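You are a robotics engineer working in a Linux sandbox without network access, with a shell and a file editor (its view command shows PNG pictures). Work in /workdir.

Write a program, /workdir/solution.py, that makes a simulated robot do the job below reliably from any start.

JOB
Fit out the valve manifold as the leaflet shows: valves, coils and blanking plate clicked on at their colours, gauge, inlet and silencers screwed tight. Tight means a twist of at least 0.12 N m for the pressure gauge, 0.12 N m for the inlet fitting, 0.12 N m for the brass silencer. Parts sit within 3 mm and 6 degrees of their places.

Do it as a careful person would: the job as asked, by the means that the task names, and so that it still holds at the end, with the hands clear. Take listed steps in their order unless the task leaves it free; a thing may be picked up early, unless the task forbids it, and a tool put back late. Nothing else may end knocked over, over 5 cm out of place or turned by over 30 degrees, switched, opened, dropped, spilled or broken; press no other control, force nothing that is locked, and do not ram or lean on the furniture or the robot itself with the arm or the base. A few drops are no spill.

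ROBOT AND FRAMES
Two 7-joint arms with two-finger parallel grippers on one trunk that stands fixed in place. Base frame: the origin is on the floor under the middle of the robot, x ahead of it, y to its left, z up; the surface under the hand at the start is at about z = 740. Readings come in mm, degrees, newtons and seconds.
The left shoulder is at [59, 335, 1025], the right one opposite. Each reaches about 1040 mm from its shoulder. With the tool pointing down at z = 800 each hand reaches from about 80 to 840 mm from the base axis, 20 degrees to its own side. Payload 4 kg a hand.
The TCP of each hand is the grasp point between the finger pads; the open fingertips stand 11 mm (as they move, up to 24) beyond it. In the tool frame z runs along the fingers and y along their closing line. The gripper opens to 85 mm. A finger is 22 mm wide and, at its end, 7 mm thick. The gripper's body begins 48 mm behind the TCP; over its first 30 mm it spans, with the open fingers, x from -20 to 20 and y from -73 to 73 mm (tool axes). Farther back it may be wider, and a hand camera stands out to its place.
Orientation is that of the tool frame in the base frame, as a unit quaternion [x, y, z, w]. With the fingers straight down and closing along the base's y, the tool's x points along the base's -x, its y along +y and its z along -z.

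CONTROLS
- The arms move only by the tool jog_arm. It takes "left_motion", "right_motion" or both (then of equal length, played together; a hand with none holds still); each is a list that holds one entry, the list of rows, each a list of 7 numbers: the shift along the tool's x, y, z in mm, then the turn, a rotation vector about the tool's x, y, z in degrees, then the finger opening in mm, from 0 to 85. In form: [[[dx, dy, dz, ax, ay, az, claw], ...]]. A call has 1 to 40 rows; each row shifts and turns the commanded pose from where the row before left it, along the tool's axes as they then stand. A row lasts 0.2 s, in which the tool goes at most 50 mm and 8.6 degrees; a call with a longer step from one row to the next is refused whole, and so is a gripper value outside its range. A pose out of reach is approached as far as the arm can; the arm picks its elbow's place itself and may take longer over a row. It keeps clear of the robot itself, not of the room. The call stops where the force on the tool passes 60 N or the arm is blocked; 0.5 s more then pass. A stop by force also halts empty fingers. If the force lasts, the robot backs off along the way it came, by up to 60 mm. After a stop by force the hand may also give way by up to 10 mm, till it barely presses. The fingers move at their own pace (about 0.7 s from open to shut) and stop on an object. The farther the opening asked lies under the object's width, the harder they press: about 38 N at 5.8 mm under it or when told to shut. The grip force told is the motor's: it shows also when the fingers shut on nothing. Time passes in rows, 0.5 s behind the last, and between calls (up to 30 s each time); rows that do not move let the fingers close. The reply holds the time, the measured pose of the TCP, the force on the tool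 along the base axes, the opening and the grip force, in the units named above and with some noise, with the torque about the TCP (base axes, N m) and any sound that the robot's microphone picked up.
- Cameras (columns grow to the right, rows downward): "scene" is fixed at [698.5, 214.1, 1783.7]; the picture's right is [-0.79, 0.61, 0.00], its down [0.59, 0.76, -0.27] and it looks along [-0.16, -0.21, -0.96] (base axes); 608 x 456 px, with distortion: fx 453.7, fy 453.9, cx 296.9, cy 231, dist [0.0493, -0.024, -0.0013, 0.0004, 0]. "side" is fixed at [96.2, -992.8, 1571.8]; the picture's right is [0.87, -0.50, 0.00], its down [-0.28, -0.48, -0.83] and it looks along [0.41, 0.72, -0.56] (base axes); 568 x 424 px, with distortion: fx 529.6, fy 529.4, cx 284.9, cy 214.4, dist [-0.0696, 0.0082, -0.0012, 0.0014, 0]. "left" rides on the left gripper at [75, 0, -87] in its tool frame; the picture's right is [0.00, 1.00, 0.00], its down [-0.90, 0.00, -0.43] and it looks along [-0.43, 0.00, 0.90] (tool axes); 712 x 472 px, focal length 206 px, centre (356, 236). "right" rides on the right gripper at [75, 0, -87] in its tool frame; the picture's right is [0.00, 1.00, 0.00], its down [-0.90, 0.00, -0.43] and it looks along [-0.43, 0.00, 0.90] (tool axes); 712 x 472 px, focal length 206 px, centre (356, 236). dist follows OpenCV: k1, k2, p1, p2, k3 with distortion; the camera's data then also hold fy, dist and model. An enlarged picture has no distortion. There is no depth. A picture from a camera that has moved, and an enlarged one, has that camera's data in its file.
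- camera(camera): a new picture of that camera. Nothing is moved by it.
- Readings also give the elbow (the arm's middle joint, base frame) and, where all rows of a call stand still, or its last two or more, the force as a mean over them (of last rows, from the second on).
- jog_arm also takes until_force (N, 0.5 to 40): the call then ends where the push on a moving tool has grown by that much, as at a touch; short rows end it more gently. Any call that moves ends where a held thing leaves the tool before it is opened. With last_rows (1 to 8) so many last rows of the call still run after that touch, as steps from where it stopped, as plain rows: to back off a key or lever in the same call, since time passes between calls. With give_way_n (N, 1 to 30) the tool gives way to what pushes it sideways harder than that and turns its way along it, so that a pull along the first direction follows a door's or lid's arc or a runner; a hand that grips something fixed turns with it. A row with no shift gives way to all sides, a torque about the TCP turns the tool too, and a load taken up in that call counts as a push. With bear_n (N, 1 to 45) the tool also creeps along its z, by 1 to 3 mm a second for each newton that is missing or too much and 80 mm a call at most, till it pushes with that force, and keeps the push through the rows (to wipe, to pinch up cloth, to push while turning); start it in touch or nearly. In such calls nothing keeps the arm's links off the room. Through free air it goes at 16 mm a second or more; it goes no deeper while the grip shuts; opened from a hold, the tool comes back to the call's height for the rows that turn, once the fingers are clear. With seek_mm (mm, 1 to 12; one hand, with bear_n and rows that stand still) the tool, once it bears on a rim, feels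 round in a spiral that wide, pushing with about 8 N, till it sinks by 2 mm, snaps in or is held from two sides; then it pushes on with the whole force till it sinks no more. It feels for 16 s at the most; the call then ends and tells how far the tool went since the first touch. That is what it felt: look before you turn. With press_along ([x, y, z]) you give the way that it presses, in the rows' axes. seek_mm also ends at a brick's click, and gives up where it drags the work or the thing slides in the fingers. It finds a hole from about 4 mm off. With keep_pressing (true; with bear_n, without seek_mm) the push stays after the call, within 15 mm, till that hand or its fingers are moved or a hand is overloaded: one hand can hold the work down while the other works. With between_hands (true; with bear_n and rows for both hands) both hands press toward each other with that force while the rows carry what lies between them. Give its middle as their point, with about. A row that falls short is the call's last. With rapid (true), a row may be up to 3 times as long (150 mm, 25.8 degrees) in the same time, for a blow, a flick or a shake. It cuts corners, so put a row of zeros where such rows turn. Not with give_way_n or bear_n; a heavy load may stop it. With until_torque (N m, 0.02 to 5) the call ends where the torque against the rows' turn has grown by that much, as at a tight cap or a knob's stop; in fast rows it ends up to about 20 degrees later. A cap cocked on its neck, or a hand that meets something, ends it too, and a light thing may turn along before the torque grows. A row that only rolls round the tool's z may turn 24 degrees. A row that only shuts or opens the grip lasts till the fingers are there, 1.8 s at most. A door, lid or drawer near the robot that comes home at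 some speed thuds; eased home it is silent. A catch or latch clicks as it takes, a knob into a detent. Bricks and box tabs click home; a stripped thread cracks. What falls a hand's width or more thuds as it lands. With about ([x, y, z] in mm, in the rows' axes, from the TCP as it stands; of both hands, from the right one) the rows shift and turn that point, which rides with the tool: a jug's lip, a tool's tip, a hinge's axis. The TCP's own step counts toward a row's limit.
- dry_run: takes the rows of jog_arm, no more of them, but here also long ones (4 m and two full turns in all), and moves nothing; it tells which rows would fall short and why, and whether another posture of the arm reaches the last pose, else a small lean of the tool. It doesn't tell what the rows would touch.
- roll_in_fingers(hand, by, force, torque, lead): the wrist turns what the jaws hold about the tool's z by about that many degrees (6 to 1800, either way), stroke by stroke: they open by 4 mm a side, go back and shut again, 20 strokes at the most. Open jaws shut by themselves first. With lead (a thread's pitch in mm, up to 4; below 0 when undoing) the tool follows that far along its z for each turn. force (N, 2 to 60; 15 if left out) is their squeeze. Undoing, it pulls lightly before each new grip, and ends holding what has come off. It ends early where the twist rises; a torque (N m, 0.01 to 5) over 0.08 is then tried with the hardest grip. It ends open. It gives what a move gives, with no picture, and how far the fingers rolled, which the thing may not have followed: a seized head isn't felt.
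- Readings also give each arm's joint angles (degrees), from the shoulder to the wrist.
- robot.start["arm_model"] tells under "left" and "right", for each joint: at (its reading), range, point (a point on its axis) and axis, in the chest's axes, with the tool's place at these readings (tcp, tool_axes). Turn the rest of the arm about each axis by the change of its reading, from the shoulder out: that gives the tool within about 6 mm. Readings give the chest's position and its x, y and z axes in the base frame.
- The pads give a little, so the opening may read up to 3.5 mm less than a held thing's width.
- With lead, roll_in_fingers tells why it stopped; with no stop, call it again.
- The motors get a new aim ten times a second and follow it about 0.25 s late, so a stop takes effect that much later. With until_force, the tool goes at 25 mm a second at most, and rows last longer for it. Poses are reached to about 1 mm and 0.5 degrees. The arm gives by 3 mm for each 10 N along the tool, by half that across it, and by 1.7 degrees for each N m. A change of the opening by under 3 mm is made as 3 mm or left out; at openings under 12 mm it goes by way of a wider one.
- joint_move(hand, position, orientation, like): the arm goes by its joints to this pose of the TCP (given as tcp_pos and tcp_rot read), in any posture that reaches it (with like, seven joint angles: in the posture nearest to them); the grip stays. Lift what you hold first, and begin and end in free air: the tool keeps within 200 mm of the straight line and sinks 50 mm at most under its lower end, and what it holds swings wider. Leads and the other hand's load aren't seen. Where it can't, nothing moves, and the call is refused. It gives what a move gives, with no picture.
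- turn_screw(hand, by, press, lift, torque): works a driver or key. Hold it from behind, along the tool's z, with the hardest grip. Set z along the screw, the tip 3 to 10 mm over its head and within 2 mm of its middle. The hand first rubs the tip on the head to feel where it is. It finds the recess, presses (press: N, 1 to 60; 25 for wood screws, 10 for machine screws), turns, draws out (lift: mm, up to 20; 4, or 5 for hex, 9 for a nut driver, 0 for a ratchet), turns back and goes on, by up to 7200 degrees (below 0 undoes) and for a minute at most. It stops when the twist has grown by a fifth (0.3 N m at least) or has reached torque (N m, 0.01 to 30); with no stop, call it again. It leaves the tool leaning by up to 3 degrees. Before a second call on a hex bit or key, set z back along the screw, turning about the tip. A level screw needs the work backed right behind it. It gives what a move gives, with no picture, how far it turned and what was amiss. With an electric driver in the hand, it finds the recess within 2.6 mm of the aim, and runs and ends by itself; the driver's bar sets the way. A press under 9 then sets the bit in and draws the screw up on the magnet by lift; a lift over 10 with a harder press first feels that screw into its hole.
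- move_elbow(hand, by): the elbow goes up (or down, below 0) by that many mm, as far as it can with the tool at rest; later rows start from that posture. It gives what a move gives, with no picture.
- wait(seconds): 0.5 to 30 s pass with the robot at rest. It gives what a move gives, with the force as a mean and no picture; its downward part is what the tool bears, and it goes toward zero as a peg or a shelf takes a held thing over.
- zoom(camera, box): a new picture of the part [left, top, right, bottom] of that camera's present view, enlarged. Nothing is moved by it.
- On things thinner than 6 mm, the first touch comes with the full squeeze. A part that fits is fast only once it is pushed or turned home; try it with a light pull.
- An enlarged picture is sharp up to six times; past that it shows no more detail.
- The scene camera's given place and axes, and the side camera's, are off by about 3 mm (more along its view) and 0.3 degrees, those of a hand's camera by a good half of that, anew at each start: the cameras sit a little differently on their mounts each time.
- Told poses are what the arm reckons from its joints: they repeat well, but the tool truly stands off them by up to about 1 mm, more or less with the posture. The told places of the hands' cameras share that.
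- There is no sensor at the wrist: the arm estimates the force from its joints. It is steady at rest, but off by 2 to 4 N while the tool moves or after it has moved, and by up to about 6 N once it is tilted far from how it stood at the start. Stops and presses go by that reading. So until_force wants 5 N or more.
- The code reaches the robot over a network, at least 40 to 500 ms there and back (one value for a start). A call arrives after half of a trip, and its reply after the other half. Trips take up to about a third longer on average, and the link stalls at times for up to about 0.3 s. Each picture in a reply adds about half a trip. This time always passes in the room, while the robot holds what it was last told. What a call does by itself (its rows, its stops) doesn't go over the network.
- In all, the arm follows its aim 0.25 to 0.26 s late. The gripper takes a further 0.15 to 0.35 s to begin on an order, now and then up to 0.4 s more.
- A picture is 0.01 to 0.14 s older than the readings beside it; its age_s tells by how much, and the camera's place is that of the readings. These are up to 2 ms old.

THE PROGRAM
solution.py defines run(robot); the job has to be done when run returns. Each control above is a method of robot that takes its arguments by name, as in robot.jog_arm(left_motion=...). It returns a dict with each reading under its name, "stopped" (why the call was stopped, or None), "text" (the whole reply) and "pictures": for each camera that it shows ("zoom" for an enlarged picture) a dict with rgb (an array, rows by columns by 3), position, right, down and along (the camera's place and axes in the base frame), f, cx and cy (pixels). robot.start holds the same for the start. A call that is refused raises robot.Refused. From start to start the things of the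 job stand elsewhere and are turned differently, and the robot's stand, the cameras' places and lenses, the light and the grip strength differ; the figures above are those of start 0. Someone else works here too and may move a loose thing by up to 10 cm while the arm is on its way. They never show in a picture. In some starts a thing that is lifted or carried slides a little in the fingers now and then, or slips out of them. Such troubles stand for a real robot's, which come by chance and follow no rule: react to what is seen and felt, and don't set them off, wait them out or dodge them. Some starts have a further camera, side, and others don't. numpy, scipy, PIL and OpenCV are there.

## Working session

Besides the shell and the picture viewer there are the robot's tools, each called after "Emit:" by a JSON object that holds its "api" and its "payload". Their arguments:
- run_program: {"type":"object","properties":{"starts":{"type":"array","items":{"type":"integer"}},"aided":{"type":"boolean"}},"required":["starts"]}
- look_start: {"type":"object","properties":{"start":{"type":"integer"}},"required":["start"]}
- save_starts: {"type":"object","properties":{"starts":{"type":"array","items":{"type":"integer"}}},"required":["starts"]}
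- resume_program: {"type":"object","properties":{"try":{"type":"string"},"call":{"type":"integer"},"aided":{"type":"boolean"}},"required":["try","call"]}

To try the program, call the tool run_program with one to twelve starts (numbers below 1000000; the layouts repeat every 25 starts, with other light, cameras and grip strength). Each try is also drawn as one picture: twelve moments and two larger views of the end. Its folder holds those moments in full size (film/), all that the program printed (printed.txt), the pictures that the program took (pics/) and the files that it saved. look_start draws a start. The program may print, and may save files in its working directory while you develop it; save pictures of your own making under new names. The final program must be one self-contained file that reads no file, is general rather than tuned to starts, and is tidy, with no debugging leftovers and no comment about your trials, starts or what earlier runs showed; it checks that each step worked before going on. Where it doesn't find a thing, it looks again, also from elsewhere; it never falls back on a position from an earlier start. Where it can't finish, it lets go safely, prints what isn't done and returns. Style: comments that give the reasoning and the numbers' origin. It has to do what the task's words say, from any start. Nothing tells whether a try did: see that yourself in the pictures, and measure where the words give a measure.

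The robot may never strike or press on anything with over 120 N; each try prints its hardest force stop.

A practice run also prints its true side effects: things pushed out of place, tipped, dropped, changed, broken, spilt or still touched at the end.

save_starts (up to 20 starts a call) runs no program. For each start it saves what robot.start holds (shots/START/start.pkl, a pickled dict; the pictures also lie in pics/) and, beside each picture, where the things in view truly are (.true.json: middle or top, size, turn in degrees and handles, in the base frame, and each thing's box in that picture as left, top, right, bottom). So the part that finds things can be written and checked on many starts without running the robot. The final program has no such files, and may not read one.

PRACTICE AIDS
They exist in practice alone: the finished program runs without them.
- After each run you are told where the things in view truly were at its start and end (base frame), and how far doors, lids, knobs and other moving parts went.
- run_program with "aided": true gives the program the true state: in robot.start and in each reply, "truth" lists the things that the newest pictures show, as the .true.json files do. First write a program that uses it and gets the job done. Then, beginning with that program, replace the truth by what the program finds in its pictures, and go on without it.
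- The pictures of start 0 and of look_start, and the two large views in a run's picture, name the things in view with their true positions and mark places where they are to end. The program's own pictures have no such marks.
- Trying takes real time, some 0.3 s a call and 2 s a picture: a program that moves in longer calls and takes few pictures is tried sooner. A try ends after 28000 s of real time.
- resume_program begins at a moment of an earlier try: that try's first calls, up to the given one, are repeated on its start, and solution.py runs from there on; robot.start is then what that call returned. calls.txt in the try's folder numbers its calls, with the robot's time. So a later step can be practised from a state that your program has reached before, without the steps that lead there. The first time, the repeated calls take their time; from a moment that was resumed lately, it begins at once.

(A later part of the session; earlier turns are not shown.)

```bash
cd /workdir; cat src/d_arm.py src/e_plan.py
```

```text
# ------------------------------------------------------------------ moving an arm

DOWN = pose(np.c_[-X, Y, -Z])
# The hand camera in the tool frame and its lens, from the robot's data.
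LENS = pose(np.c_[Y, (-0.903, 0, -0.43), (-0.43, 0, 0.903)], (75, 0, -87))
FOCAL, FRAME = 206.0, np.array((712, 472))
WIDE = (146, 0, 566, 278)       # the part of the camera's frame that the open fingers leave free
UPPER_ARM, FOREARM, WRIST = 421, 314, 310      # lengths between the joints of the arm model
OPEN = 85
HAND = np.array([corner for box in hand_boxes(0, OPEN) for corner in product(*box.T)])
# Pressing down, the arm gives 1 mm for 1.35 N and is pushed 0.24 mm outward meanwhile.
STIFFNESS, CREEP = 1.35, 0.24


def ramp(value, easy, limit):
    """A cost that is 0 up to `easy`, 1 at `limit`, and endless beyond."""
    share = np.maximum((value - easy) / (limit - easy), 0)
    return np.where(share > 1, np.inf, share ** 2)


class Arm:
    def __init__(self, robot, side):
        self.robot, self.side = robot, side
        self.outward = Y if side == "left" else -Y
        chest = pose(np.transpose(robot.start["chest axes"]), robot.start["chest position"])
        self.shoulder = apply(chest, robot.start["arm_model"][side]["point"][1])
        self.claw = OPEN
        self.tint, self.lens_error, self.calibrated = None, np.zeros(3), False
        self.clicked = self.popped = False
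        self.read(robot.start)

    def read(self, reply):
        def reading(name):
            return np.array(reply[f"{self.side}_{name}"], float)

        self.pose = pose(Rotation.from_quat(reading("tcp_rot")).as_matrix(), reading("tcp_pos"))
        self.force, self.width = reading("contact_force"), float(reading("width"))
        self.elbow, self.joints = reading("elbow"), reading("joint angles")
        self.clicked |= "snap" in str(reply.get("heard"))
        self.popped |= "pop" in str(reply.get("heard"))
        return reply

    def call(self, control, **arguments):
        try:
            return self.read(getattr(self.robot, control)(**arguments))
        except self.robot.Refused as refusal:
            raise Setback(f"{control} was refused: {refusal}") from refusal

    def posture(self, tools):
        """Where elbow and wrist are at these poses: the elbow keeps up and 20 degrees outward."""
        wrist = tools[..., :3, 3] - WRIST * tools[..., :3, 2]
        length = norm(wrist - self.shoulder, axis=-1, keepdims=True)
        ahead, lean = (wrist - self.shoulder) / length, Z + 0.35 * self.outward
        along = (UPPER_ARM ** 2 - FOREARM ** 2 + length ** 2) / (2 * length)
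        aside = unit(lean - ahead * (ahead @ lean)[..., None])
        out = np.sqrt(np.maximum(UPPER_ARM ** 2 - along ** 2, 0))
        return self.shoulder + ahead * along + aside * out, wrist

    def wrist_angles(self, tools):
        """The wrist's bend and its roll about the tool's z, which ends at +-175."""
        elbow, wrist = self.posture(tools)
        forearm, fingers = unit(wrist - elbow), tools[..., :3, 2]
        hinge = np.cross(fingers, forearm) * np.copysign(1, self.joints[5])
        bend = np.arctan2(norm(hinge, axis=-1), (forearm * fingers).sum(-1))
        roll = np.arctan2((hinge * tools[..., :3, 0]).sum(-1), (hinge * tools[..., :3, 1]).sum(-1))
        return np.degrees(bend), np.degrees(roll)

    def strain(self, tools):
        """How near these poses are to the arm's limits; endless where it can't get there."""
        wrist = self.posture(tools)[1]
        length = norm(wrist - self.shoulder, axis=-1)
        bend, roll = self.wrist_angles(tools)
        return (0.5 * ramp(length, 670, 726) + 0.5 * ramp(-length, -380, -300)
                + 0.5 * ramp(bend, 90, 110) + ramp(-bend, -45, -18)     # a straight wrist may flip
                + 0.6 * ramp(abs(roll), 115, 160)
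                + ramp(-wrist[..., 0], -350, -230)                      # clear of the trunk
                + ramp(-wrist @ self.outward, -50, 480))                # and little across it

    def motion(self, poses):
        rows = [[*step[:3, 3].tolist(), *turn_of(step).tolist(), float(self.claw)]
                for step in (inv(a) @ b for a, b in zip(poses, poses[1:]))]
        return {f"{self.side}_motion": [rows]}

    def reaches(self, path):
        try:
            reply = self.robot.dry_run(**self.motion([self.pose, *path]))
        except self.robot.Refused:
            return False
        return not str(reply.get(f"{self.side} hand would fall short")).startswith("row")

    def follow(self, path, pace=45.0, rest=0, **options):
        """Go straight from pose to pose at `pace` mm a row; give the reason if stopped."""
        poses = [self.pose]
        for end in path:
            start = poses[-1]
            distance, angle = gap(start, end)
            count = int(max(distance / pace, angle / 8.0)) + 1      # a row may turn 8.6 degrees
            poses += [shift((end - start)[:3, 3] * t) @ start @ turn(turn_of(inv(start) @ end) * t)
                      for t in np.arange(1, count + 1) / count]
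        poses += poses[-1:] * rest
        for first in range(0, len(poses) - 1, 40):
            reply = self.call("jog_arm", **self.motion(poses[first:first + 41]), **options)
            if "left the tool" in str(reply["stopped"]):
                raise Setback("it slipped out of the fingers")
            if reply["stopped"]:
                return reply["stopped"]
        return None

    def nudge(self, by, **options):
        return self.follow([shift(by) @ self.pose], rest=1, **options)

    def settle(self, target, within=0.6):
        """Go to a pose nearby and take out what the arm falls short."""
        for _ in range(3):
            distance, angle = gap(self.pose, target)
            if distance < within and angle < 0.6:
                break
            # Each move adds a scatter of about 0.4 mm, so a small miss is not made up in full.
            spare = (self.pose - target)[:3, 3] * 0.3 * (distance < 2)
            self.follow([shift(spare) @ target], pace=15, rest=2)

    def feel_down(self, target):
        """Go to a pose below; stop at a touch. Give how far short the tool ended."""
        free = self.force
        for _ in range(2):
            # The force reading drifts as the arm moves, so a stop is not always a touch.
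            if not self.follow([target], pace=5, rest=1, until_force=8) or norm(self.force - free) > 6:
                break
        return self.pose[2, 3] - target[2, 3]

    def grip(self, opening):
        self.claw = min(opening, OPEN)
        if abs(self.claw - self.width) > 1:
            self.follow([self.pose])

    def press(self, force, depth):
        """Push down in short steps until the force, the depth or a click; then let the push go.

        Gives how far down the tool went.
        """
        start, free, ordered = self.pose[:3, 3], self.force, np.zeros(3)
        inward = unit((self.shoulder - start) * (1, 1, 0))
        self.clicked = False
        for _ in range(20):
            load, sunk = self.force - free, start[2] - self.pose[2, 3]
            if load[2] > force - 1 or sunk > depth - 0.3 or self.clicked:
                break
            down = np.clip(min((force - load[2]) / STIFFNESS, depth - sunk), 1.5, 5)
            step = -Z * down
            if load[2] > 5:                 # it bears: keep the push from turning sideways
                step = step + CREEP * down * inward + 0.1 * load * (1, 1, 0)
            ordered += step
            if self.nudge(step):
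                return start[2] - self.pose[2, 3]
        sunk = start[2] - self.pose[2, 3]
        self.nudge(self.pose[:3, 3] - start - ordered)
        return sunk

    def routes(self, target, floor, load):
        """Ways to a place over the target that keep hand and load above `floor`, best first."""
        points = np.vstack([HAND, *load])

        def lifted(tool):
            placed = apply(tool, points)
            return shift(0, 0, max((floor(placed) - placed[:, 2]).max(), 0)) @ tool

        # An orientation is a lean from straight down and a roll. The roll goes the way round
        # that keeps the last joint off its ends; the right arm's joints count the other way.
        start = self.pose
        leans = [turn_of(swing(-Z, tool[:3, 2])) for tool in (start, target)]
        rolls = [turn_of(inv(turn(lean) @ DOWN) @ tool)[2] for lean, tool in zip(leans, (start, target))]
        wanted = self.wrist_angles(target)[1] - self.joints[6] * self.outward[1]
        roll = wanted + (rolls[1] - rolls[0] - wanted + 180) % 360 - 180

        def route(roll, bow):
            count = int(max(gap(start, target)[0] / 90, abs(roll) / 24, norm(leans[1] - leans[0]) / 16)) + 1
            return [lifted(shift(start[:3, 3] * (1 - t) + target[:3, 3] * t)
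                           @ turn(leans[0] * (1 - t) ** bow + leans[1] * t ** bow)
                           @ DOWN @ turn(Z * (rolls[0] + roll * t)))
                    for t in np.linspace(0, 1, count + 1)]

        # With a bow the hand straightens up on the way, which keeps the wrist bent.
        routes = sorted((route(roll, bow) for bow in (1, 2, 3)),
                        key=lambda path: np.minimum(self.strain(np.array(path)), 3).round(1).sum())
        return [*routes, route(roll - 360 * np.sign(roll), 2)]

    def travel(self, target, floor, load=()):
        """Rise, cross, and stop over the target."""
        for strayed in (140, 0):
            # Left to itself the elbow wanders; at the top of its swing it is clear of everything.
            if norm(self.elbow - self.posture(self.pose)[0]) > strayed:
                self.follow(self.routes(target, floor, load)[0][:1])
                self.call("move_elbow", hand=self.side, by=300)
            for path in self.routes(target, floor, load):
                if self.reaches([*path, target]):
                    # Should a load slip, it flies and rolls less far from a slow hand.
                    stopped = self.follow(path, pace=22 if len(load) else 45, rest=1)
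                    if stopped:
                        raise Setback(f"the {self.side} arm was stopped: {stopped}")
                    self.settle(path[-1], within=2)
                    return
        raise Setback(f"the {self.side} arm can't reach the pose")

    def picture(self, points=None):
        """An enlarged picture of those points, or else a wide one."""
        box = WIDE
        if points is not None:
            local = apply(inv(self.pose @ LENS), points)
            pixels = np.clip(FRAME / 2 + FOCAL * local[:, :2] / np.maximum(local[:, 2:], 1), 0, FRAME)
            # Pictures are sharp up to six times.
            size = FRAME * np.clip((np.ptp(pixels, axis=0) / FRAME).max(), 1 / 6, 1)
            corner = np.clip((pixels.min(0) + pixels.max(0) - size) / 2, 0, FRAME - size)
            box = np.rint([*corner, *(corner + size)]).astype(int).tolist()
        shot = self.robot.zoom(camera=self.side, box=list(box))["pictures"]["zoom"]
        rgb = np.ascontiguousarray(shot["rgb"], np.uint8)
        if self.tint is None:       # the first picture is a wide one, and mostly table
            self.tint = np.median(rgb.reshape(-1, 3), axis=0)
        eye = pose(np.c_[shot["right"], shot["down"], shot["along"]],
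                   shot["position"] + self.pose[:3, :3] @ self.lens_error)
        return Picture(rgb, eye, shot["f"], np.array((shot["cx"], shot["cy"])) - 0.5, self.tint)

    def calibrate(self):
        """The camera sits a few mm off its told place; the open pads show by how much."""
        if self.tint is None:
            self.picture()
        shape = pads(self.width)
        picture = self.picture(apply(self.pose, shape.corners * 1.15))
        seen, quality = fit(picture, shape, self.pose, (3, 3, 3, 0, 0, 0), (), self.pose[:3, :3], 5)
        if quality > 0.45:
            self.lens_error, self.calibrated = -(inv(self.pose) @ seen)[:3, 3], True

    def body(self):
        return hand_shape(self.width), self.pose


# ------------------------------------------------------------------ choosing grasps

ROOMY, TIGHT = 16, 8        # by how much the fingers open wider than the part
HOVER = 90                  # about how high over a grasp the hand crosses


def surface(box, spacing):
    grid = np.stack(np.meshgrid(*(np.linspace(low, high, int((high - low) / spacing) + 2)
                                  for low, high in box.T)), -1).reshape(-1, 3)
    return grid[(np.isclose(grid, box[0]) | np.isclose(grid, box[1])).any(1)]


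@cache
def hand_points(width, slack):
    """Points on the fingers, close together, and on the rest of the hand, farther apart."""
    boxes = hand_boxes(width, min(width + slack, OPEN))
    fingers = [surface(box, 6) for box in boxes[:4]]
    rest = [surface(box, 18) for box in boxes[4:-1]] + [surface(boxes[-1], 60)]
    return np.float32(np.vstack(fingers)), np.float32(np.vstack(rest))


class Relief:
    """The height of whatever stands on the table, on a 1 mm grid."""
    CORNER, SIZE = np.array((100, -900)), (1000, 1800)

    def __init__(self, table, ground, bodies):
        self.table, self.bodies, self.grown = table, bodies, {}
        self.heights = np.float32(ground(np.indices(self.SIZE).transpose(1, 2, 0) + self.CORNER)).copy()
        solids = [apply(place, corners) for shape, place in bodies for _, corners in shape.solids]
        for points in sorted(solids, key=lambda points: points[:, 2].max()):
            hull = cv2.convexHull(np.float32(points[:, 1::-1] - self.CORNER[::-1]))[:, 0]
            fill(self.heights, hull, float(points[:, 2].max()))
        self.room = cv2.distanceTransform(np.uint8(self.heights < table + 1), cv2.DIST_L2, 5)

    def cells(self, points):
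        return tuple(np.clip(points[..., k] - np.float32(self.CORNER[k] - 0.5), 0, self.SIZE[k] - 1)
                     .astype(np.int32) for k in (0, 1))

    def at(self, points, margin=0):
        """The greatest height within `margin` of each point; the least, if that is negative."""
        if margin not in self.grown:
            kernel = cv2.getStructuringElement(cv2.MORPH_ELLIPSE, (2 * abs(margin) + 1,) * 2)
            self.grown[margin] = (cv2.dilate if margin > 0 else cv2.erode)(self.heights, kernel)
        return self.grown[margin][self.cells(points)]

    def landed(self, shape, place, eye):
        """The pose, slid along the line of sight to the nearest depth where it lies on something."""
        ray, steps = unit(apply(place, shape.middle) - eye), np.arange(-50.0, 50.0)
        points = apply(place, shape.points) + np.multiply.outer(steps, ray)[:, None]
        sunk = (self.at(points, -2) > points[..., 2]).any(1)
        return shift(ray * min(steps[1:][sunk[1:] & ~sunk[:-1]] - 0.5, key=abs, default=0)) @ place

    def admits(self, tools, width, slack, barely=False):
        """Which poses the hand can come down to; nothing overhangs, so the way is free too."""
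        fingers, rest = hand_points(width, slack)
        free = np.ones(len(tools), bool)
        # A plan keeps some room in hand; once the part is held and measured, less will do.
        checks = (((fingers, 1, -1), (rest, 4, 0)) if barely
                  else ((fingers, 4 if slack == ROOMY else 2, 0.8), (rest, 9, 4)))
        for points, margin, headroom in checks:
            for batch in np.array_split(np.nonzero(free)[0], len(tools) // 2000 + 1):
                some = np.float32(tools[batch])
                placed = (some[:, :3, :3] @ points.T + some[:, :3, 3:]).transpose(0, 2, 1)
                free[batch] = (placed[..., 2] > self.at(placed, margin) + headroom).all(1)
        return free

    def free_spots(self, radius):
        """Bare places in front of the robot where a part can be put down: right, middle, left."""
        spots = []
        for side in (-200, 0, 200):
            grid = np.array(list(product(range(370, 540, 10), range(side - 90, side + 100, 10))))
            space = self.room[self.cells(grid)]
            best = np.argmax(np.minimum(space, 90) - 0.2 * norm(grid - (450, side), axis=1))
            if space[best] > radius + 10:
                spots.append(np.r_[grid[best], self.table])
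        return spots


@cache
def grasps(shape):
    """Every way to hold the part: tool poses in its frame, their widths, and their costs."""
    found = []
    for grip in shape.grips:
        across, boxes = np.roll(grip.axis, 1), hand_boxes(grip.width, grip.width + ROOMY)
        for angle, side, (rank, depth), aside in product(
                np.arange(0, 360, 7.5), (1, -1), enumerate(grip.depths), grip.asides):
            y, z = side * grip.axis, turn(grip.axis * angle)[:3, :3] @ across
            tool = pose(np.c_[np.cross(y, z), y, z], grip.point) @ shift(aside, 0, depth - tip(grip.width))
            # No bit of the part may be where the fingers or the palm are.
            local = apply(inv(tool), shape.corners)
            if not any(((local > low + 0.5) & (local < high - 0.5)).all(1).any() for low, high in boxes):
                found.append((tool, grip.width, grip.cost + 0.05 * rank + 0.03 * abs(aside)))
    return tuple(np.array(column) for column in zip(*found))


def lean_of(tools):
    """The sine of the fingers' angle from straight down."""
    return norm(tools[..., :2, 2], axis=-1)


def penalty(shunned, arm, tools):
    """What went wrong once is made dearer: the same arm within 25 mm and 30 degrees."""
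    return sum(0.7 * ((norm(tools[..., :3, 3] - tool[:3, 3], axis=-1) < 25)
                      & (np.einsum("...ij,ij", tools[..., :3, :3], tool[:3, :3]) > 2.7))
               for other, tool in shunned if other is arm)


@dataclass
class Step:
    """One pick and place."""
    arm: Arm
    tool: np.ndarray        # where the tool takes the part
    held: np.ndarray        # the part's pose in the tool frame
    width: float
    slack: float
    target: np.ndarray      # where the part is put
    final: bool             # whether that is its seat


class Planner:
    """Finds the cheapest chain of picks that brings a part from where it lies to its goal.

    A grasp that is free at two poses of the part links them. Each pick costs 1, and awkward or
    cramped ones more; free spots on the table serve to turn the part or to change hands.
    """

    def __init__(self, arms, relief, shape, goal, shunned):
        self.arms, self.relief, self.shape, self.shunned = arms, relief, shape, shunned
        self.tools, self.widths, self.own_cost = grasps(shape)
        self.goals = self.alike(goal, ROUND if shape.sides > 1 else 1)
        # The last pick decides how true the part goes in: it should be a firm and upright one,
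        # with the camera on the upper side: from below it would see the seat only edge on.
        tools = self.goals[:, None] @ self.tools
        view = 0.15 * lean_of(tools) + 1.8 * np.maximum(-tools[..., 2, 0], 0)
        self.finish = self.costs(self.goals) + self.own_cost + view[:, None]
        self.stages = self.detour = None

    @staticmethod
    def alike(place, count):
        return np.array([place @ turn(Z * 360 * k / count) for k in range(count)])

    def costs(self, places):
        """The cost of each grasp by each arm with the part at each place; endless if not free."""
        costs = np.full((len(places), len(self.arms), len(self.tools)), np.inf, np.float32)
        ups = np.einsum("pi,gij->pgj", places[:, 2, :3], self.tools[:, :3, :3])
        # The jaws close about level, and past 55 degrees of lean the hand meets the table.
        sound = (abs(ups[..., 1]) < 0.35) & (ups[..., 2] < -0.57)
        for width in np.unique(self.widths):
            place, grasp = np.nonzero(sound & (self.widths == width))
            tools = places[place] @ self.tools[grasp]
            cost = np.array([arm.strain(shift(0, 0, HOVER) @ tools) + arm.strain(tools) / 2
                             + penalty(self.shunned, arm, tools) for arm in self.arms])
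            cost += 2 * abs(tools[:, 2, 1]) + 0.12 * lean_of(tools)
            for slack, price in ((TIGHT, np.inf), (ROOMY, 0.25)):
                left = np.nonzero(np.isfinite(cost.min(0)))[0]
                cost[:, left[~self.relief.admits(tools[left], width, slack)]] += price
            costs[place, :, grasp] = cost.T
        return costs

    def plan_detours(self):
        rests = self.shape.rests[:len(self.shape.steady)]
        self.stages = np.array([shift(spot) @ turn(Z * yaw) @ rest for spot, rest, yaw in product(
            self.relief.free_spots(self.shape.radius), rests, range(0, 360, 30))]).reshape(-1, 4, 4)
        costs = self.costs(self.stages)
        way = norm(self.stages[:, :3, 3] - self.goals[0, :3, 3], axis=1) / 3000
        onward = self.finish.min(0)
        for _ in range(2):
            worth = 1 + way + (costs + self.own_cost + onward).min((1, 2))
            self.detour = costs + worth[:, None, None]
            onward = np.minimum(onward, self.detour.min(0, initial=np.inf))

    def first_step(self, place, like=None):
        """The first pick of the best chain, or None; `like` is a step to keep to if about as good."""
        places = self.alike(place, self.shape.sides)
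        costs = self.costs(places) + self.own_cost
        if like:
            tools = places[:, None] @ self.tools
            near = np.einsum("pgij,ij->pg", tools[..., :3, :3], like.tool[:3, :3]) > 2.9
            costs[:, self.arms.index(like.arm)] -= 0.3 * near
        onward = direct = self.finish.min(0)
        if (costs + direct).min() > 1 and self.stages is None:
            self.plan_detours()
        if self.stages is not None:
            onward = np.minimum(direct, self.detour.min(0, initial=np.inf))
        if not np.isfinite((costs + onward).min()):
            return None
        variant, arm, grasp = np.unravel_index(np.argmin(costs + onward), costs.shape)
        final = direct[arm, grasp] <= onward[arm, grasp]
        targets, prices = (self.goals, self.finish) if final else (self.stages, self.detour)
        tool, width = places[variant] @ self.tools[grasp], self.widths[grasp]
        slack = ROOMY if self.relief.admits(tool[None], width, ROOMY)[0] else TIGHT
        return Step(self.arms[arm], tool, inv(self.tools[grasp]), width, slack,
                    targets[np.argmin(prices[:, arm, grasp])], final)


def plan_shove(arms, around, including, shape, place, shunned):
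    """A straight push with shut fingers that takes a wedged part into the open: arm, from, to.

    `around` is the relief without the part, `including` the one with it.
    """
    points, middle = apply(place, shape.points), apply(place, shape.middle)
    bottom, top = points[:, 2].min(), points[:, 2].max()
    options = []
    for heading in range(0, 360, 15):
        frame = shift(*middle[:2], bottom + tip(0)) @ turn(Z * heading)
        way = frame[:3, 0]
        # The part itself must be free to go that way; a little scraping is allowed for.
        swept = points + np.multiply.outer((15, 30, 45), way)[:, None]
        scraping = np.mean(around.at(swept) > swept[..., 2] + 2)
        room = min(around.room[around.cells(middle + 45 * way)], shape.radius + 25)
        for back, aside, height, roll in product(range(20, 60, 8), (0, 8, -8, 16, -16),
                                                 np.arange(4, top - bottom - 4, 5), range(0, 360, 90)):
            if scraping < 0.05:
                ends = [frame @ shift(x, aside, height) @ DOWN @ turn(Z * roll) for x in (-back, 12)]
                options.append((600 * scraping - room + abs(aside) + height / 2 + back / 20, *ends))
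    if options:
        prices, starts, ends = map(np.array, zip(*options))
        prices = np.array([prices + 30 * (arm.strain(starts) + arm.strain(ends)
                                          + penalty(shunned, arm, starts)) for arm in arms])
        for barely in (False, True):
            costs = prices.copy()
            for relief, t in ((including, 0), *((around, t) for t in (0.25, 0.5, 0.75, 1))):
                left = np.nonzero(np.isfinite(costs.min(0)))[0]
                tools = starts[left] * (1 - t) + ends[left] * t
                costs[:, left[~relief.admits(tools, 0, 0, barely)]] = np.inf
            if np.isfinite(costs.min()):
                arm, best = np.unravel_index(np.argmin(costs), costs.shape)
                return arms[arm], starts[best], ends[best]
    raise Impasse("there is no room to take it")
```

```bash
cd /workdir; cat src/f_job.py
```

```text
# ------------------------------------------------------------------ the job

TIGHTENING = 0.3            # N m: well over the 0.12 asked, as the arm's torque reading is rough
PITCH = 1.337               # of the G1/4 threads; 4 mm of it are left when a stud stands in its port
CLICK_FORCE = 40            # push fits take up to 30 N, and the force reading is a few N off
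TRIES = 14                  # picks, fastenings and setbacks for one part
# Where the TCP goes to look over the table, as (x, y towards the arm's own side).
LOOKOUTS = ((590, 260), (470, 150), (620, 430), (680, 130), (450, 430))


@dataclass(eq=False)
class Part:
    name: str
    shape: Shape
    seat: tuple             # where its foot ends, in the manifold's frame
    entry: float            # how far above that it first meets the manifold or stem
    proud: float            # how far above that it stands before it is fastened
    spanner: tuple = None   # for a screw: the fingertips' height on it, and its width there
    thumb: tuple = None     # for a push fit: where the fingertips press, and the jaws' axis
    base: "Part" = None     # what it sits on, if not on the manifold
    place: np.ndarray = None
    turned: float = 0.0     # how far it has been screwed in
    clicked: bool = False
    misses: int = 0         # how often it would not fasten since it was put in
    fast: bool = False
    shunned: list = field(default_factory=list)     # (arm, tool pose) of tries that went wrong

    @contextmanager
    def risking(self, arm, tool):
        """Remember this pose if what is done there goes wrong, so as to try another one."""
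        try:
            yield
        except Setback:
            self.shunned.append((arm, tool))
            raise


def parts_in_order():
    """The leaflet's steps: silencers, inlet, gauge, valves, blanking plate, coils."""
    def screw(name, shape, port, spanner):
        return Part(name, shape, (*PORTS[port], DECK - 9), 9, 4, spanner=spanner)

    colours = ("red", "yellow", "green")
    # On a valve the fingertips straddle the ports, clear of where the coil goes.
    valves = [Part(f"{colour} valve", valve(colour), (0, STATIONS[colour], DECK), 8, 1,
                   thumb=((-10, 0, 30), Y)) for colour in colours]
    coils = [Part(f"{colour} coil", coil(colour), (17, STATIONS[colour], DECK + 30), 28, 1,
                  thumb=((0, 0, 26), X), base=base) for colour, base in zip(colours, valves)]
    plate = Part("blanking plate", PLATE, (0, STATIONS["black"], DECK), 8, 1, thumb=((-5, 0, 16), X))
    return [screw("rear silencer", SILENCER, "rear", (13, 21)),
            screw("front silencer", SILENCER, "front", (13, 21)),
            screw("inlet fitting", INLET, "inlet", (14, 22)),
            screw("pressure gauge", GAUGE, "gauge", (24, 40)), *valves, plate, *coils]


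class Job:
    def __init__(self, robot):
        self.arms = [Arm(robot, "left"), Arm(robot, "right")]
        self.parts = parts_in_order()
        self.table = 740.0          # as told; measured once the manifold is found
        self.manifold = np.eye(4)
        self.leaflet = NO_LEAFLET
        self.fixtures = []          # (shape, pose) of what is fixed to the table
        self.perches = []           # where a part's foot can be: in a hole or on a stem

    # ---- what is where

    def known(self, without=None):
        return [(part.shape, part.place) for part in self.parts
                if part is not without and part.place is not None]

    def seat(self, part):
        return self.manifold @ shift(part.seat)

    def seated(self, part):
        """Whether the part stands in its seat, fastened or not."""
        if part.place is None:
            return False
        error = inv(self.seat(part)) @ part.place
        square = error[2, 2] if part.shape.sides > 1 else min(error[0, 0], error[2, 2])
        return (norm(error[:2, 3]) < 4.5 and -3 < error[2, 3] < part.proud + 3
                and square > np.cos(np.radians(6)))

    def ready(self, part):
        """Whether to fasten it; what has failed at that twice is taken out and put in anew."""
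        return self.seated(part) and part.misses < 2

    def ground(self, points):
        """The height of the table, or of the leaflet: it leans back by more than 1 in 3."""
        local = (points[..., :2] - self.manifold[:2, 3]) @ self.manifold[:2, :2]
        foot, right, left = self.leaflet
        beside = np.maximum(np.maximum(right - local[..., 1], local[..., 1] - left) - 50, 0)
        return self.table + np.clip(3 * (local[..., 0] - foot + 3) - 10 * beside, 0, 300)

    def floor(self, points):
        """How low the hand and its load may be on their way: over a valve stem, mounted or not."""
        tops = [apply(place, shape.corners)[:, 2].max() for shape, place in self.known()]
        return np.maximum(max([self.table + 58, *tops]), self.ground(points)) + 15

    def relief(self, without=None):
        return Relief(self.table, self.ground, self.fixtures + self.known(without))

    def levels_under(self, picture, pixel, relief):
        """The usual heights for a thing seen at that pixel to stand at, and those after a fall."""
        usual = [self.table]
        for shape, place in self.fixtures:
            size = shape.solids[0][1].max(0)
            spot = apply(inv(place), picture.on_level(pixel, self.table + size[2] + 15))
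            if (abs(spot[:2]) < size[:2] + 5).all():
                usual.append(self.table + size[2])
        usual += [perch[2] for perch in self.perches
                  if norm(picture.on_level(pixel, perch[2] + 20)[:2] - perch[:2]) < 15]
        odd = [level for level in self.table + np.array((8, 20, 36, 48, 58))
               if relief.at(picture.on_level(pixel, level + 12), 30) > level - 2]
        return usual, odd

    def recognise(self, arm, shape, near, part=None):
        """Take a close picture round that point; give the shape as found there."""
        picture = arm.picture(near + (shape.radius + 14) * np.r_[np.eye(3), -np.eye(3)])
        if not picture.shows(near):
            return NOT_FOUND
        covers = [arm.body(), *((other.shape, other.place) for other in self.parts
                                if part and other.base is part and self.seated(other))]
        relief = self.relief(part)
        levels = self.levels_under(picture, picture.project(near), relief)
        found = locate(picture, shape, near, relief, levels, covers, part and part.place)
        return found if found.quality > 0.38 and found.score > 1.0 else NOT_FOUND

    def spot(self, views, shape, part=None):
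        """Find the shape in wide pictures, and make sure of it in a close one."""
        candidates, relief = [], self.relief(part)
        for arm, picture in views:
            gains = evidence(picture, self.fixtures + self.known(part))
            pixels = blobs(picture, gains[INDEX[shape.key]], 10, 60)
            # The leaflet pictures the same parts, and farther out lie the neighbours' things.
            points = picture.on_level(pixels, self.table + 10)
            local = apply(inv(self.manifold), points)
            ours = (self.ground(points) < self.table + 20) & (abs(local[:, :2]) < (330, 570)).all(1)
            for pixel in pixels[ours][:6]:
                usual, odd = self.levels_under(picture, pixel, relief)
                for level in usual + odd[-1:]:
                    guesses = resting_guesses(picture, gains, shape, pixel, level, shape.radius * 0.8)
                    candidates.append((*guesses[0], arm))
        tried, best = [], NOT_FOUND
        for score, place, arm in sorted(candidates, key=lambda candidate: -candidate[0]):
            middle = apply(place, shape.middle)
            # Another thing of the same colour can score up to 1.35, so a weak find isn't the end.
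            if score < 300 or len(tried) == 3 or best.score > 1.45:
                break
            if not any(other is arm and norm(middle - point) < 15 for other, point in tried):
                tried.append((arm, middle))
                best = max(best, self.recognise(arm, shape, middle, part), key=lambda found: found.score)
        return best.place

    def lookouts(self):
        """A wide picture from each hand, from one pair of places after the other."""
        for x, y in LOOKOUTS:
            for arm in self.arms:
                self.stand(arm, X * x + arm.outward * y + Z * (self.table + 380))
            for arm in self.arms:
                if not arm.calibrated:
                    arm.calibrate()
            yield [(arm, arm.picture()) for arm in self.arms]

    def find_fixtures(self):
        for views in self.lookouts():
            score, self.manifold = max((find_manifold(picture, self.table) for _, picture in views),
                                       key=lambda found: found[0])
            if score > 0.3 and all(arm.calibrated for arm in self.arms):
                break
        if score <= 0.3:
            raise Setback("the manifold is not in sight")
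        self.fixtures = [(MANIFOLD, self.manifold)]
        self.leaflet = find_leaflet([picture for _, picture in views], self.manifold)
        holder = self.spot(views, HOLDER)
        # Each hand measures its end of the manifold from close by.
        close = []
        for arm in self.arms:
            end = apply(self.manifold, arm.outward * 70)
            self.use(arm)
            self.stand(arm, end - X * 30 + Z * 160)
            picture = arm.picture(end + np.c_[oblong(110, 260), np.full(8, DECK)])
            place, quality = fit(picture, MANIFOLD, self.manifold, (4, 4, 4, 0, 0, 1), [arm.body()])
            if quality > 0.5:
                close.append(place)
        if close:
            close = np.array(close)
            self.manifold = shift(close[:, :3, 3].mean(0)) @ turn(turn_of(close).mean(0))
        self.table = self.manifold[2, 3]
        self.fixtures = [(MANIFOLD, self.manifold)]
        self.perches = [self.seat(part)[:3, 3] + Z * part.proud for part in self.parts
                        if part.shape.sides > 1]
        if holder is not None:
            holder[2, 3] = self.table
            self.fixtures.append((HOLDER, holder))
            self.perches += [apply(holder, (*at, 7)) for at in HOLDER_HOLES]

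    def survey(self):
        """Find all loose parts anew, looking again from elsewhere while any is missing."""
        loose = [part for part in self.parts if not self.seated(part)]
        # The known, the big and the gaudy first: once placed, they don't mislead the search for the rest.
        missing = sorted(loose, key=lambda part: (
            part.place is None, part.shape.key in ("black", "blue"), -part.shape.radius))
        for views in self.lookouts():
            for part in missing:
                part.place = self.spot(views, part.shape, part)
            missing = [part for part in missing if part.place is None]
            if not missing:
                break
        # The silencers are alike: the one nearer to the rear port goes there.
        rear, front = self.parts[:2]
        if rear in loose and front in loose:
            rear.place, front.place = sorted((rear.place, front.place), key=lambda place: (
                np.inf if place is None else gap(place, self.seat(rear))[0]))

    def look_at(self, arm, part):
        """Measure the part from where the hand hovers; it may have been moved meanwhile."""
        arm.grip(OPEN)
        part.place = self.recognise(arm, part.shape, apply(part.place, part.shape.middle), part).place
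        if part.place is None:
            raise Setback("it is no longer where it was")

    def look_in_hand(self, part, step, also=()):
        """Measure how the part sits in the fingers now; give the picture."""
        arm, shape = step.arm, part.shape
        if arm.width < step.width - 6:
            raise Setback("it slipped out of the fingers")
        expected = arm.pose @ step.held
        corners = apply(expected, shape.middle + (shape.corners - shape.middle) * 1.5)
        picture = arm.picture(np.vstack([corners, *also]))
        best = fit_held(picture, shape, arm.pose, step.held, [arm.body()])
        if best.quality < 0.28:
            raise Setback("it doesn't sit in the fingers as it should")
        if shape is PLATE and step.final and gap(
                by_label(picture, best.place, [arm.body()], best.place), best.place)[1] > 90:
            raise Setback("it is the wrong way round")
        step.held = inv(arm.pose) @ best.place
        return picture

    # ---- moving

    def stand(self, arm, place, splay=18):
        """Bring the empty hand there, pointing down and turned by `splay` off the wrist's limit."""
        away = place - arm.shoulder
        heading = np.degrees(np.arctan2(away[1], away[0])) + splay * arm.outward[1]
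        target = shift(place) @ turn(Z * heading) @ DOWN
        if gap(arm.pose, target)[0] > 3:
            arm.travel(target, self.floor)
        arm.grip(OPEN)

    def park(self, arm):
        self.stand(arm, X * 400 + arm.outward * 480 + Z * (self.table + 320), splay=70)

    def use(self, arm):
        for other in self.arms:
            if other is not arm:
                self.park(other)

    def approach(self, arm, tool, opening):
        """Lower the empty fingers to that pose."""
        arm.claw = min(opening, OPEN)
        arm.travel(tool, self.floor)
        if arm.feel_down(tool) > 3:
            raise Setback("the fingers met something on the way down")
        arm.settle(tool, within=0.8)

    def carry(self, part):
        """Take the part one step on: to its seat, or to a spot from where that can be done."""
        relief = self.relief(part)
        goal = shift(0, 0, part.proud) @ self.seat(part)
        planner = Planner(self.arms, relief, part.shape, goal, part.shunned)
        if np.isinf(planner.finish.min()):
            part.place = None       # so that all is looked over before the next try
            raise Impasse("something lies too near its seat")
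        step = planner.first_step(part.place)
        if step is None:
            # From afar it may only seem wedged.
            arm = min(self.arms, key=lambda arm: norm(arm.shoulder - part.place[:3, 3]))
            self.use(arm)
            self.stand(arm, apply(part.place, part.shape.middle) + Z * HOVER)
            self.look_at(arm, part)
            step = planner.first_step(part.place)
        # The last look should be from right over the grasp, as the camera's errors are least there.
        for _ in range(3):
            if step is None:
                break
            with part.risking(step.arm, step.tool):
                self.use(step.arm)
                step.arm.travel(step.tool, self.floor)
                self.look_at(step.arm, part)
            if self.ready(part):
                return
            looked, step = step, planner.first_step(part.place, like=step)
            if step and step.arm is looked.arm and np.less(gap(looked.tool, step.tool), (15, 25)).all():
                break
        if step is None:
            self.shove(part)
            return
        part.place, part.turned, part.clicked, part.misses = None, 0.0, False, 0
        with part.risking(step.arm, step.tool):
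            self.pick(step)
        with part.risking(step.arm, step.target @ inv(step.held)):
            try:
                (self.insert if step.final else self.put_down)(part, step, relief)
            except Setback:
                self.let_go(step, relief)
                raise

    def shove(self, part):
        arm, start, end = plan_shove(self.arms, self.relief(part), self.relief(), part.shape,
                                     part.place, part.shunned)
        part.shunned.append((arm, start))
        self.use(arm)
        arm.travel(start, self.floor)
        part.place = None
        self.approach(arm, start, 3)
        arm.follow([end], pace=5, until_force=10)
        arm.nudge(unit((start - end)[:3, 3]) * 3)

    def pick(self, step):
        arm = step.arm
        self.use(arm)
        self.approach(arm, step.tool, step.width + step.slack)
        arm.grip(0)
        # The pads give up to 3.5 mm, and a hexagon may roll from its corners onto its flats.
        if not step.width - 6 < arm.width < step.width + 2.5:
            arm.grip(step.width + step.slack)
            raise Setback("the fingers did not close on it")

    @staticmethod
    def tool_for(part, step, target):
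        """The tool pose that brings the held part to the target; a round one turns least."""
        place = step.arm.pose @ step.held
        if part.shape.sides > 1:
            target = pose((swing(place[:3, 2], target[:3, 2]) @ place)[:3, :3], target[:3, 3])
        return target @ inv(step.held)

    def fly(self, part, step):
        step.arm.travel(step.target @ inv(step.held), self.floor, apply(step.held, part.shape.corners))

    @staticmethod
    def release(step, relief):
        arm = step.arm
        roomy = relief.admits(shift(0, 0, 2) @ arm.pose[None], step.width, ROOMY)[0]
        arm.grip(step.width + (ROOMY if roomy else TIGHT))
        arm.nudge(Z * 45, pace=15)

    def put_down(self, part, step, relief):
        arm = step.arm
        self.fly(part, step)
        self.look_in_hand(part, step)
        # If it has slid up in the fingers, they meet the table first and it drops the rest.
        tools = np.array([shift(0, 0, lift) for lift in range(8)]) @ self.tool_for(part, step, step.target)
        free = relief.admits(tools, step.width, TIGHT, barely=True)
        if not free.any():
            raise Setback("held like this it can't be laid down")
        tool = tools[np.argmax(free)]
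        arm.follow([shift(0, 0, arm.pose[2, 3] - tool[2, 3]) @ tool])
        if arm.feel_down(shift(0, 0, 0.3) @ tool) > 4:
            raise Setback("something is on the spot where it was to be put")
        place = arm.pose @ step.held
        self.release(step, relief)
        levelled = swing(place[:3, :3] @ step.target[2, :3], Z) @ place
        part.place = pose(levelled[:3, :3], (*place[:2, 3], step.target[2, 3]))

    def insert(self, part, step, relief):
        arm = step.arm
        base = part.base or Part("manifold", MANIFOLD, (0, 0, 0), 0, 0)
        self.fly(part, step)
        seat = self.seat(part)
        for _ in range(3):
            if arm.feel_down(shift(0, 0, part.entry + 22) @ self.tool_for(part, step, seat)) > 3:
                raise Setback("something is over its seat")
            # Part and seat are measured in one picture, so the arm's own errors drop out.
            around = seat[:3, 3] + np.c_[oblong(*((80, 30) if part.base else (100, 90))), np.zeros(8)]
            picture = self.look_in_hand(part, step, [around])
            covers = [arm.body(), (part.shape, arm.pose @ step.held), *self.known(base)]
            found, quality = fit(picture, base.shape, self.seat(base), (1.5, 1.5, 1, 0, 0, 0.2), covers,
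                                 reach=3)
            if quality > 0.28:
                seat = found @ shift(np.subtract(part.seat, base.seat))
            tool = self.tool_for(part, step, seat)
            # A coil is led 10 mm on and slides the rest: held, it could lever its valve off.
            end = shift(0, 0, max(part.proud, part.entry - 10)) @ tool
            if not relief.admits(end[None], step.width, TIGHT, barely=True)[0]:
                raise Setback("held like this it can't be put in")
            arm.settle(shift(0, 0, part.entry + 2.5) @ tool)
            depth = arm.pose[2, 3] - end[2, 3]
            # 14 N slide a part down a chamfer, but not through the fingers.
            if arm.press(14, depth + 0.5) > depth - 2.5:
                break
            arm.nudge(Z * (tool[2, 3] + part.entry + 24 - arm.pose[2, 3]), pace=10)
        else:
            raise Setback("it doesn't go in")
        self.release(step, relief)
        part.clicked = arm.clicked
        part.place = pose((tool @ step.held)[:3, :3], self.seat(part)[:3, 3] + Z * part.proud)

    def let_go(self, step, relief):
        """Set whatever the hand holds down on a bare spot, as it is, and draw back."""
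        arm = step.arm
        if arm.claw == 0 and arm.width > 5:
            # How the part hangs is not known, so all within 45 mm of the fingertips is kept clear.
            load = Z * tip(arm.width) + 45 * np.r_[np.eye(3), -np.eye(3)]
            # The nearest spot comes first, unless the trouble was right there.
            for spot in sorted(relief.free_spots(45),
                               key=lambda spot: (norm((spot - arm.pose[:3, 3])[:2]) - 60) % 2000):
                with suppress(Setback):
                    arm.travel(pose(arm.pose[:3, :3], spot + Z * 25), self.floor, load)
                    break
            arm.feel_down(shift(0, 0, self.table + 15 - arm.pose[2, 3]) @ arm.pose)
            arm.nudge(Z * 1.5)
        arm.grip(max(arm.width, step.width) + ROOMY)
        arm.nudge(Z * 45, pace=15)

    # ---- fastening

    def fastening_pose(self, part, arms):
        """The easiest arm and upright tool pose for screwing or pressing the seated part."""
        place = part.place
        if part.spanner:
            point, opening, axis, turns = Z * part.spanner[0], part.spanner[1], Y, range(0, 360, 60)
            frame = swing(place[:3, 2], Z) @ place
        else:
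            (point, axis), opening, turns, frame = part.thumb, 13, (0, 180), self.manifold
        tools = [pose(frame[:3, :3], place[:3, 3]) @ shift(point) @ turn(Z * angle)
                 @ pose(np.c_[np.cross(axis, -Z), axis, -Z]) @ shift(0, 0, -tip(opening)) for angle in turns]

        def cost(option):
            arm, tool = option
            distance, angle = gap(arm.pose, tool)
            return arm.strain(tool) + penalty(part.shunned, arm, tool) + distance / 3000 + angle / 1000

        return min(product(arms, tools), key=cost)

    def fasten(self, part):
        """Look at the part from above, then screw it tight or press it home."""
        arm, tool = self.fastening_pose(part, self.arms)
        with part.risking(arm, tool):
            self.use(arm)
            arm.travel(tool, self.floor)
            self.look_at(arm, part)
            if not self.seated(part):
                raise Setback("it is not in its seat")
            # The manifold's measure and this one are about equally good.
            part.place[:3, 3] = (part.place[:3, 3] + self.seat(part)[:3, 3] + Z * part.proud) / 2
            part.misses += 1
            (self.screw if part.spanner else self.click)(part, *self.fastening_pose(part, [arm]))
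        part.place = pose(part.place[:3, :3], self.seat(part)[:3, 3])
        part.fast, part.misses = True, 0

    def screw(self, part, arm, tool):
        def roll(by, **options):
            reply = arm.call("roll_in_fingers", hand=arm.side, by=by, force=15,
                             lead=PITCH * float(np.sign(by)), **options)
            part.turned += np.sign(by) * abs(reply["fingers rolled"])
            return reply["stopped"]

        self.approach(arm, tool, part.spanner[1] + 12)
        # A call ends after some strokes without a stop; the thread takes three turns.
        stopped = roll(1800, torque=TIGHTENING) or roll(1800, torque=TIGHTENING) or roll(720, torque=TIGHTENING)
        tight = "torque asked" in str(stopped)
        jammed = tight and part.turned * PITCH / 360 < part.proud - 1.5
        if jammed:
            roll(-int(part.turned) - 90)
            part.turned = 0.0
            arm.grip(part.spanner[1] + 12)
        arm.nudge(Z * 45, pace=15)
        if jammed or not tight:
            raise Setback("it jammed before it was down" if jammed else "it did not come tight")

    def click(self, part, arm, tool):
        self.approach(arm, shift(0, 0, 4) @ tool, 13)
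        arm.press(CLICK_FORCE, 10)
        part.clicked |= arm.clicked
        arm.nudge(Z * 45, pace=15)
        if not part.clicked:
            raise Setback("it did not click")

    # ---- the whole

    def advance(self, part):
        """Do the next thing that the part needs."""
        if part.place is None:
            self.survey()
        if part.place is None:
            raise Impasse("it is nowhere in sight")
        if self.ready(part):
            self.fasten(part)
            print(f"{part.name}: done")
        else:
            self.carry(part)

    def heed_pops(self):
        """A pop is a push fit coming loose. Which one isn't known, so all are pressed again."""
        for arm in self.arms:
            if arm.popped:
                print("Something popped loose.")
                arm.popped = False
                for part in self.parts:
                    part.fast &= part.thumb is None

    def work(self):
        self.find_fixtures()
        # A second round takes up what was left over, as the table is emptier by then.
        for _ in range(2):
            tries = Counter()
            while due := [part for part in self.parts if not part.fast and tries[part] < TRIES
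                          and (part.base is None or part.base.fast)]:
                part = due[0]
                try:
                    self.advance(part)
                    tries[part] += 1
                except Setback as setback:
                    print(f"{part.name}: {setback}")
                    tries[part] += setback.tries
                self.heed_pops()


def run(robot):
    job = Job(robot)
    try:
        job.work()
    except Setback as setback:
        print(f"Stopped: {setback}")
    for arm in job.arms:
        with suppress(Setback):
            job.park(arm)
    missing = [part.name for part in job.parts if not part.fast]
    print("Not done: " + ", ".join(missing) if missing else "The manifold is fitted out.")
```

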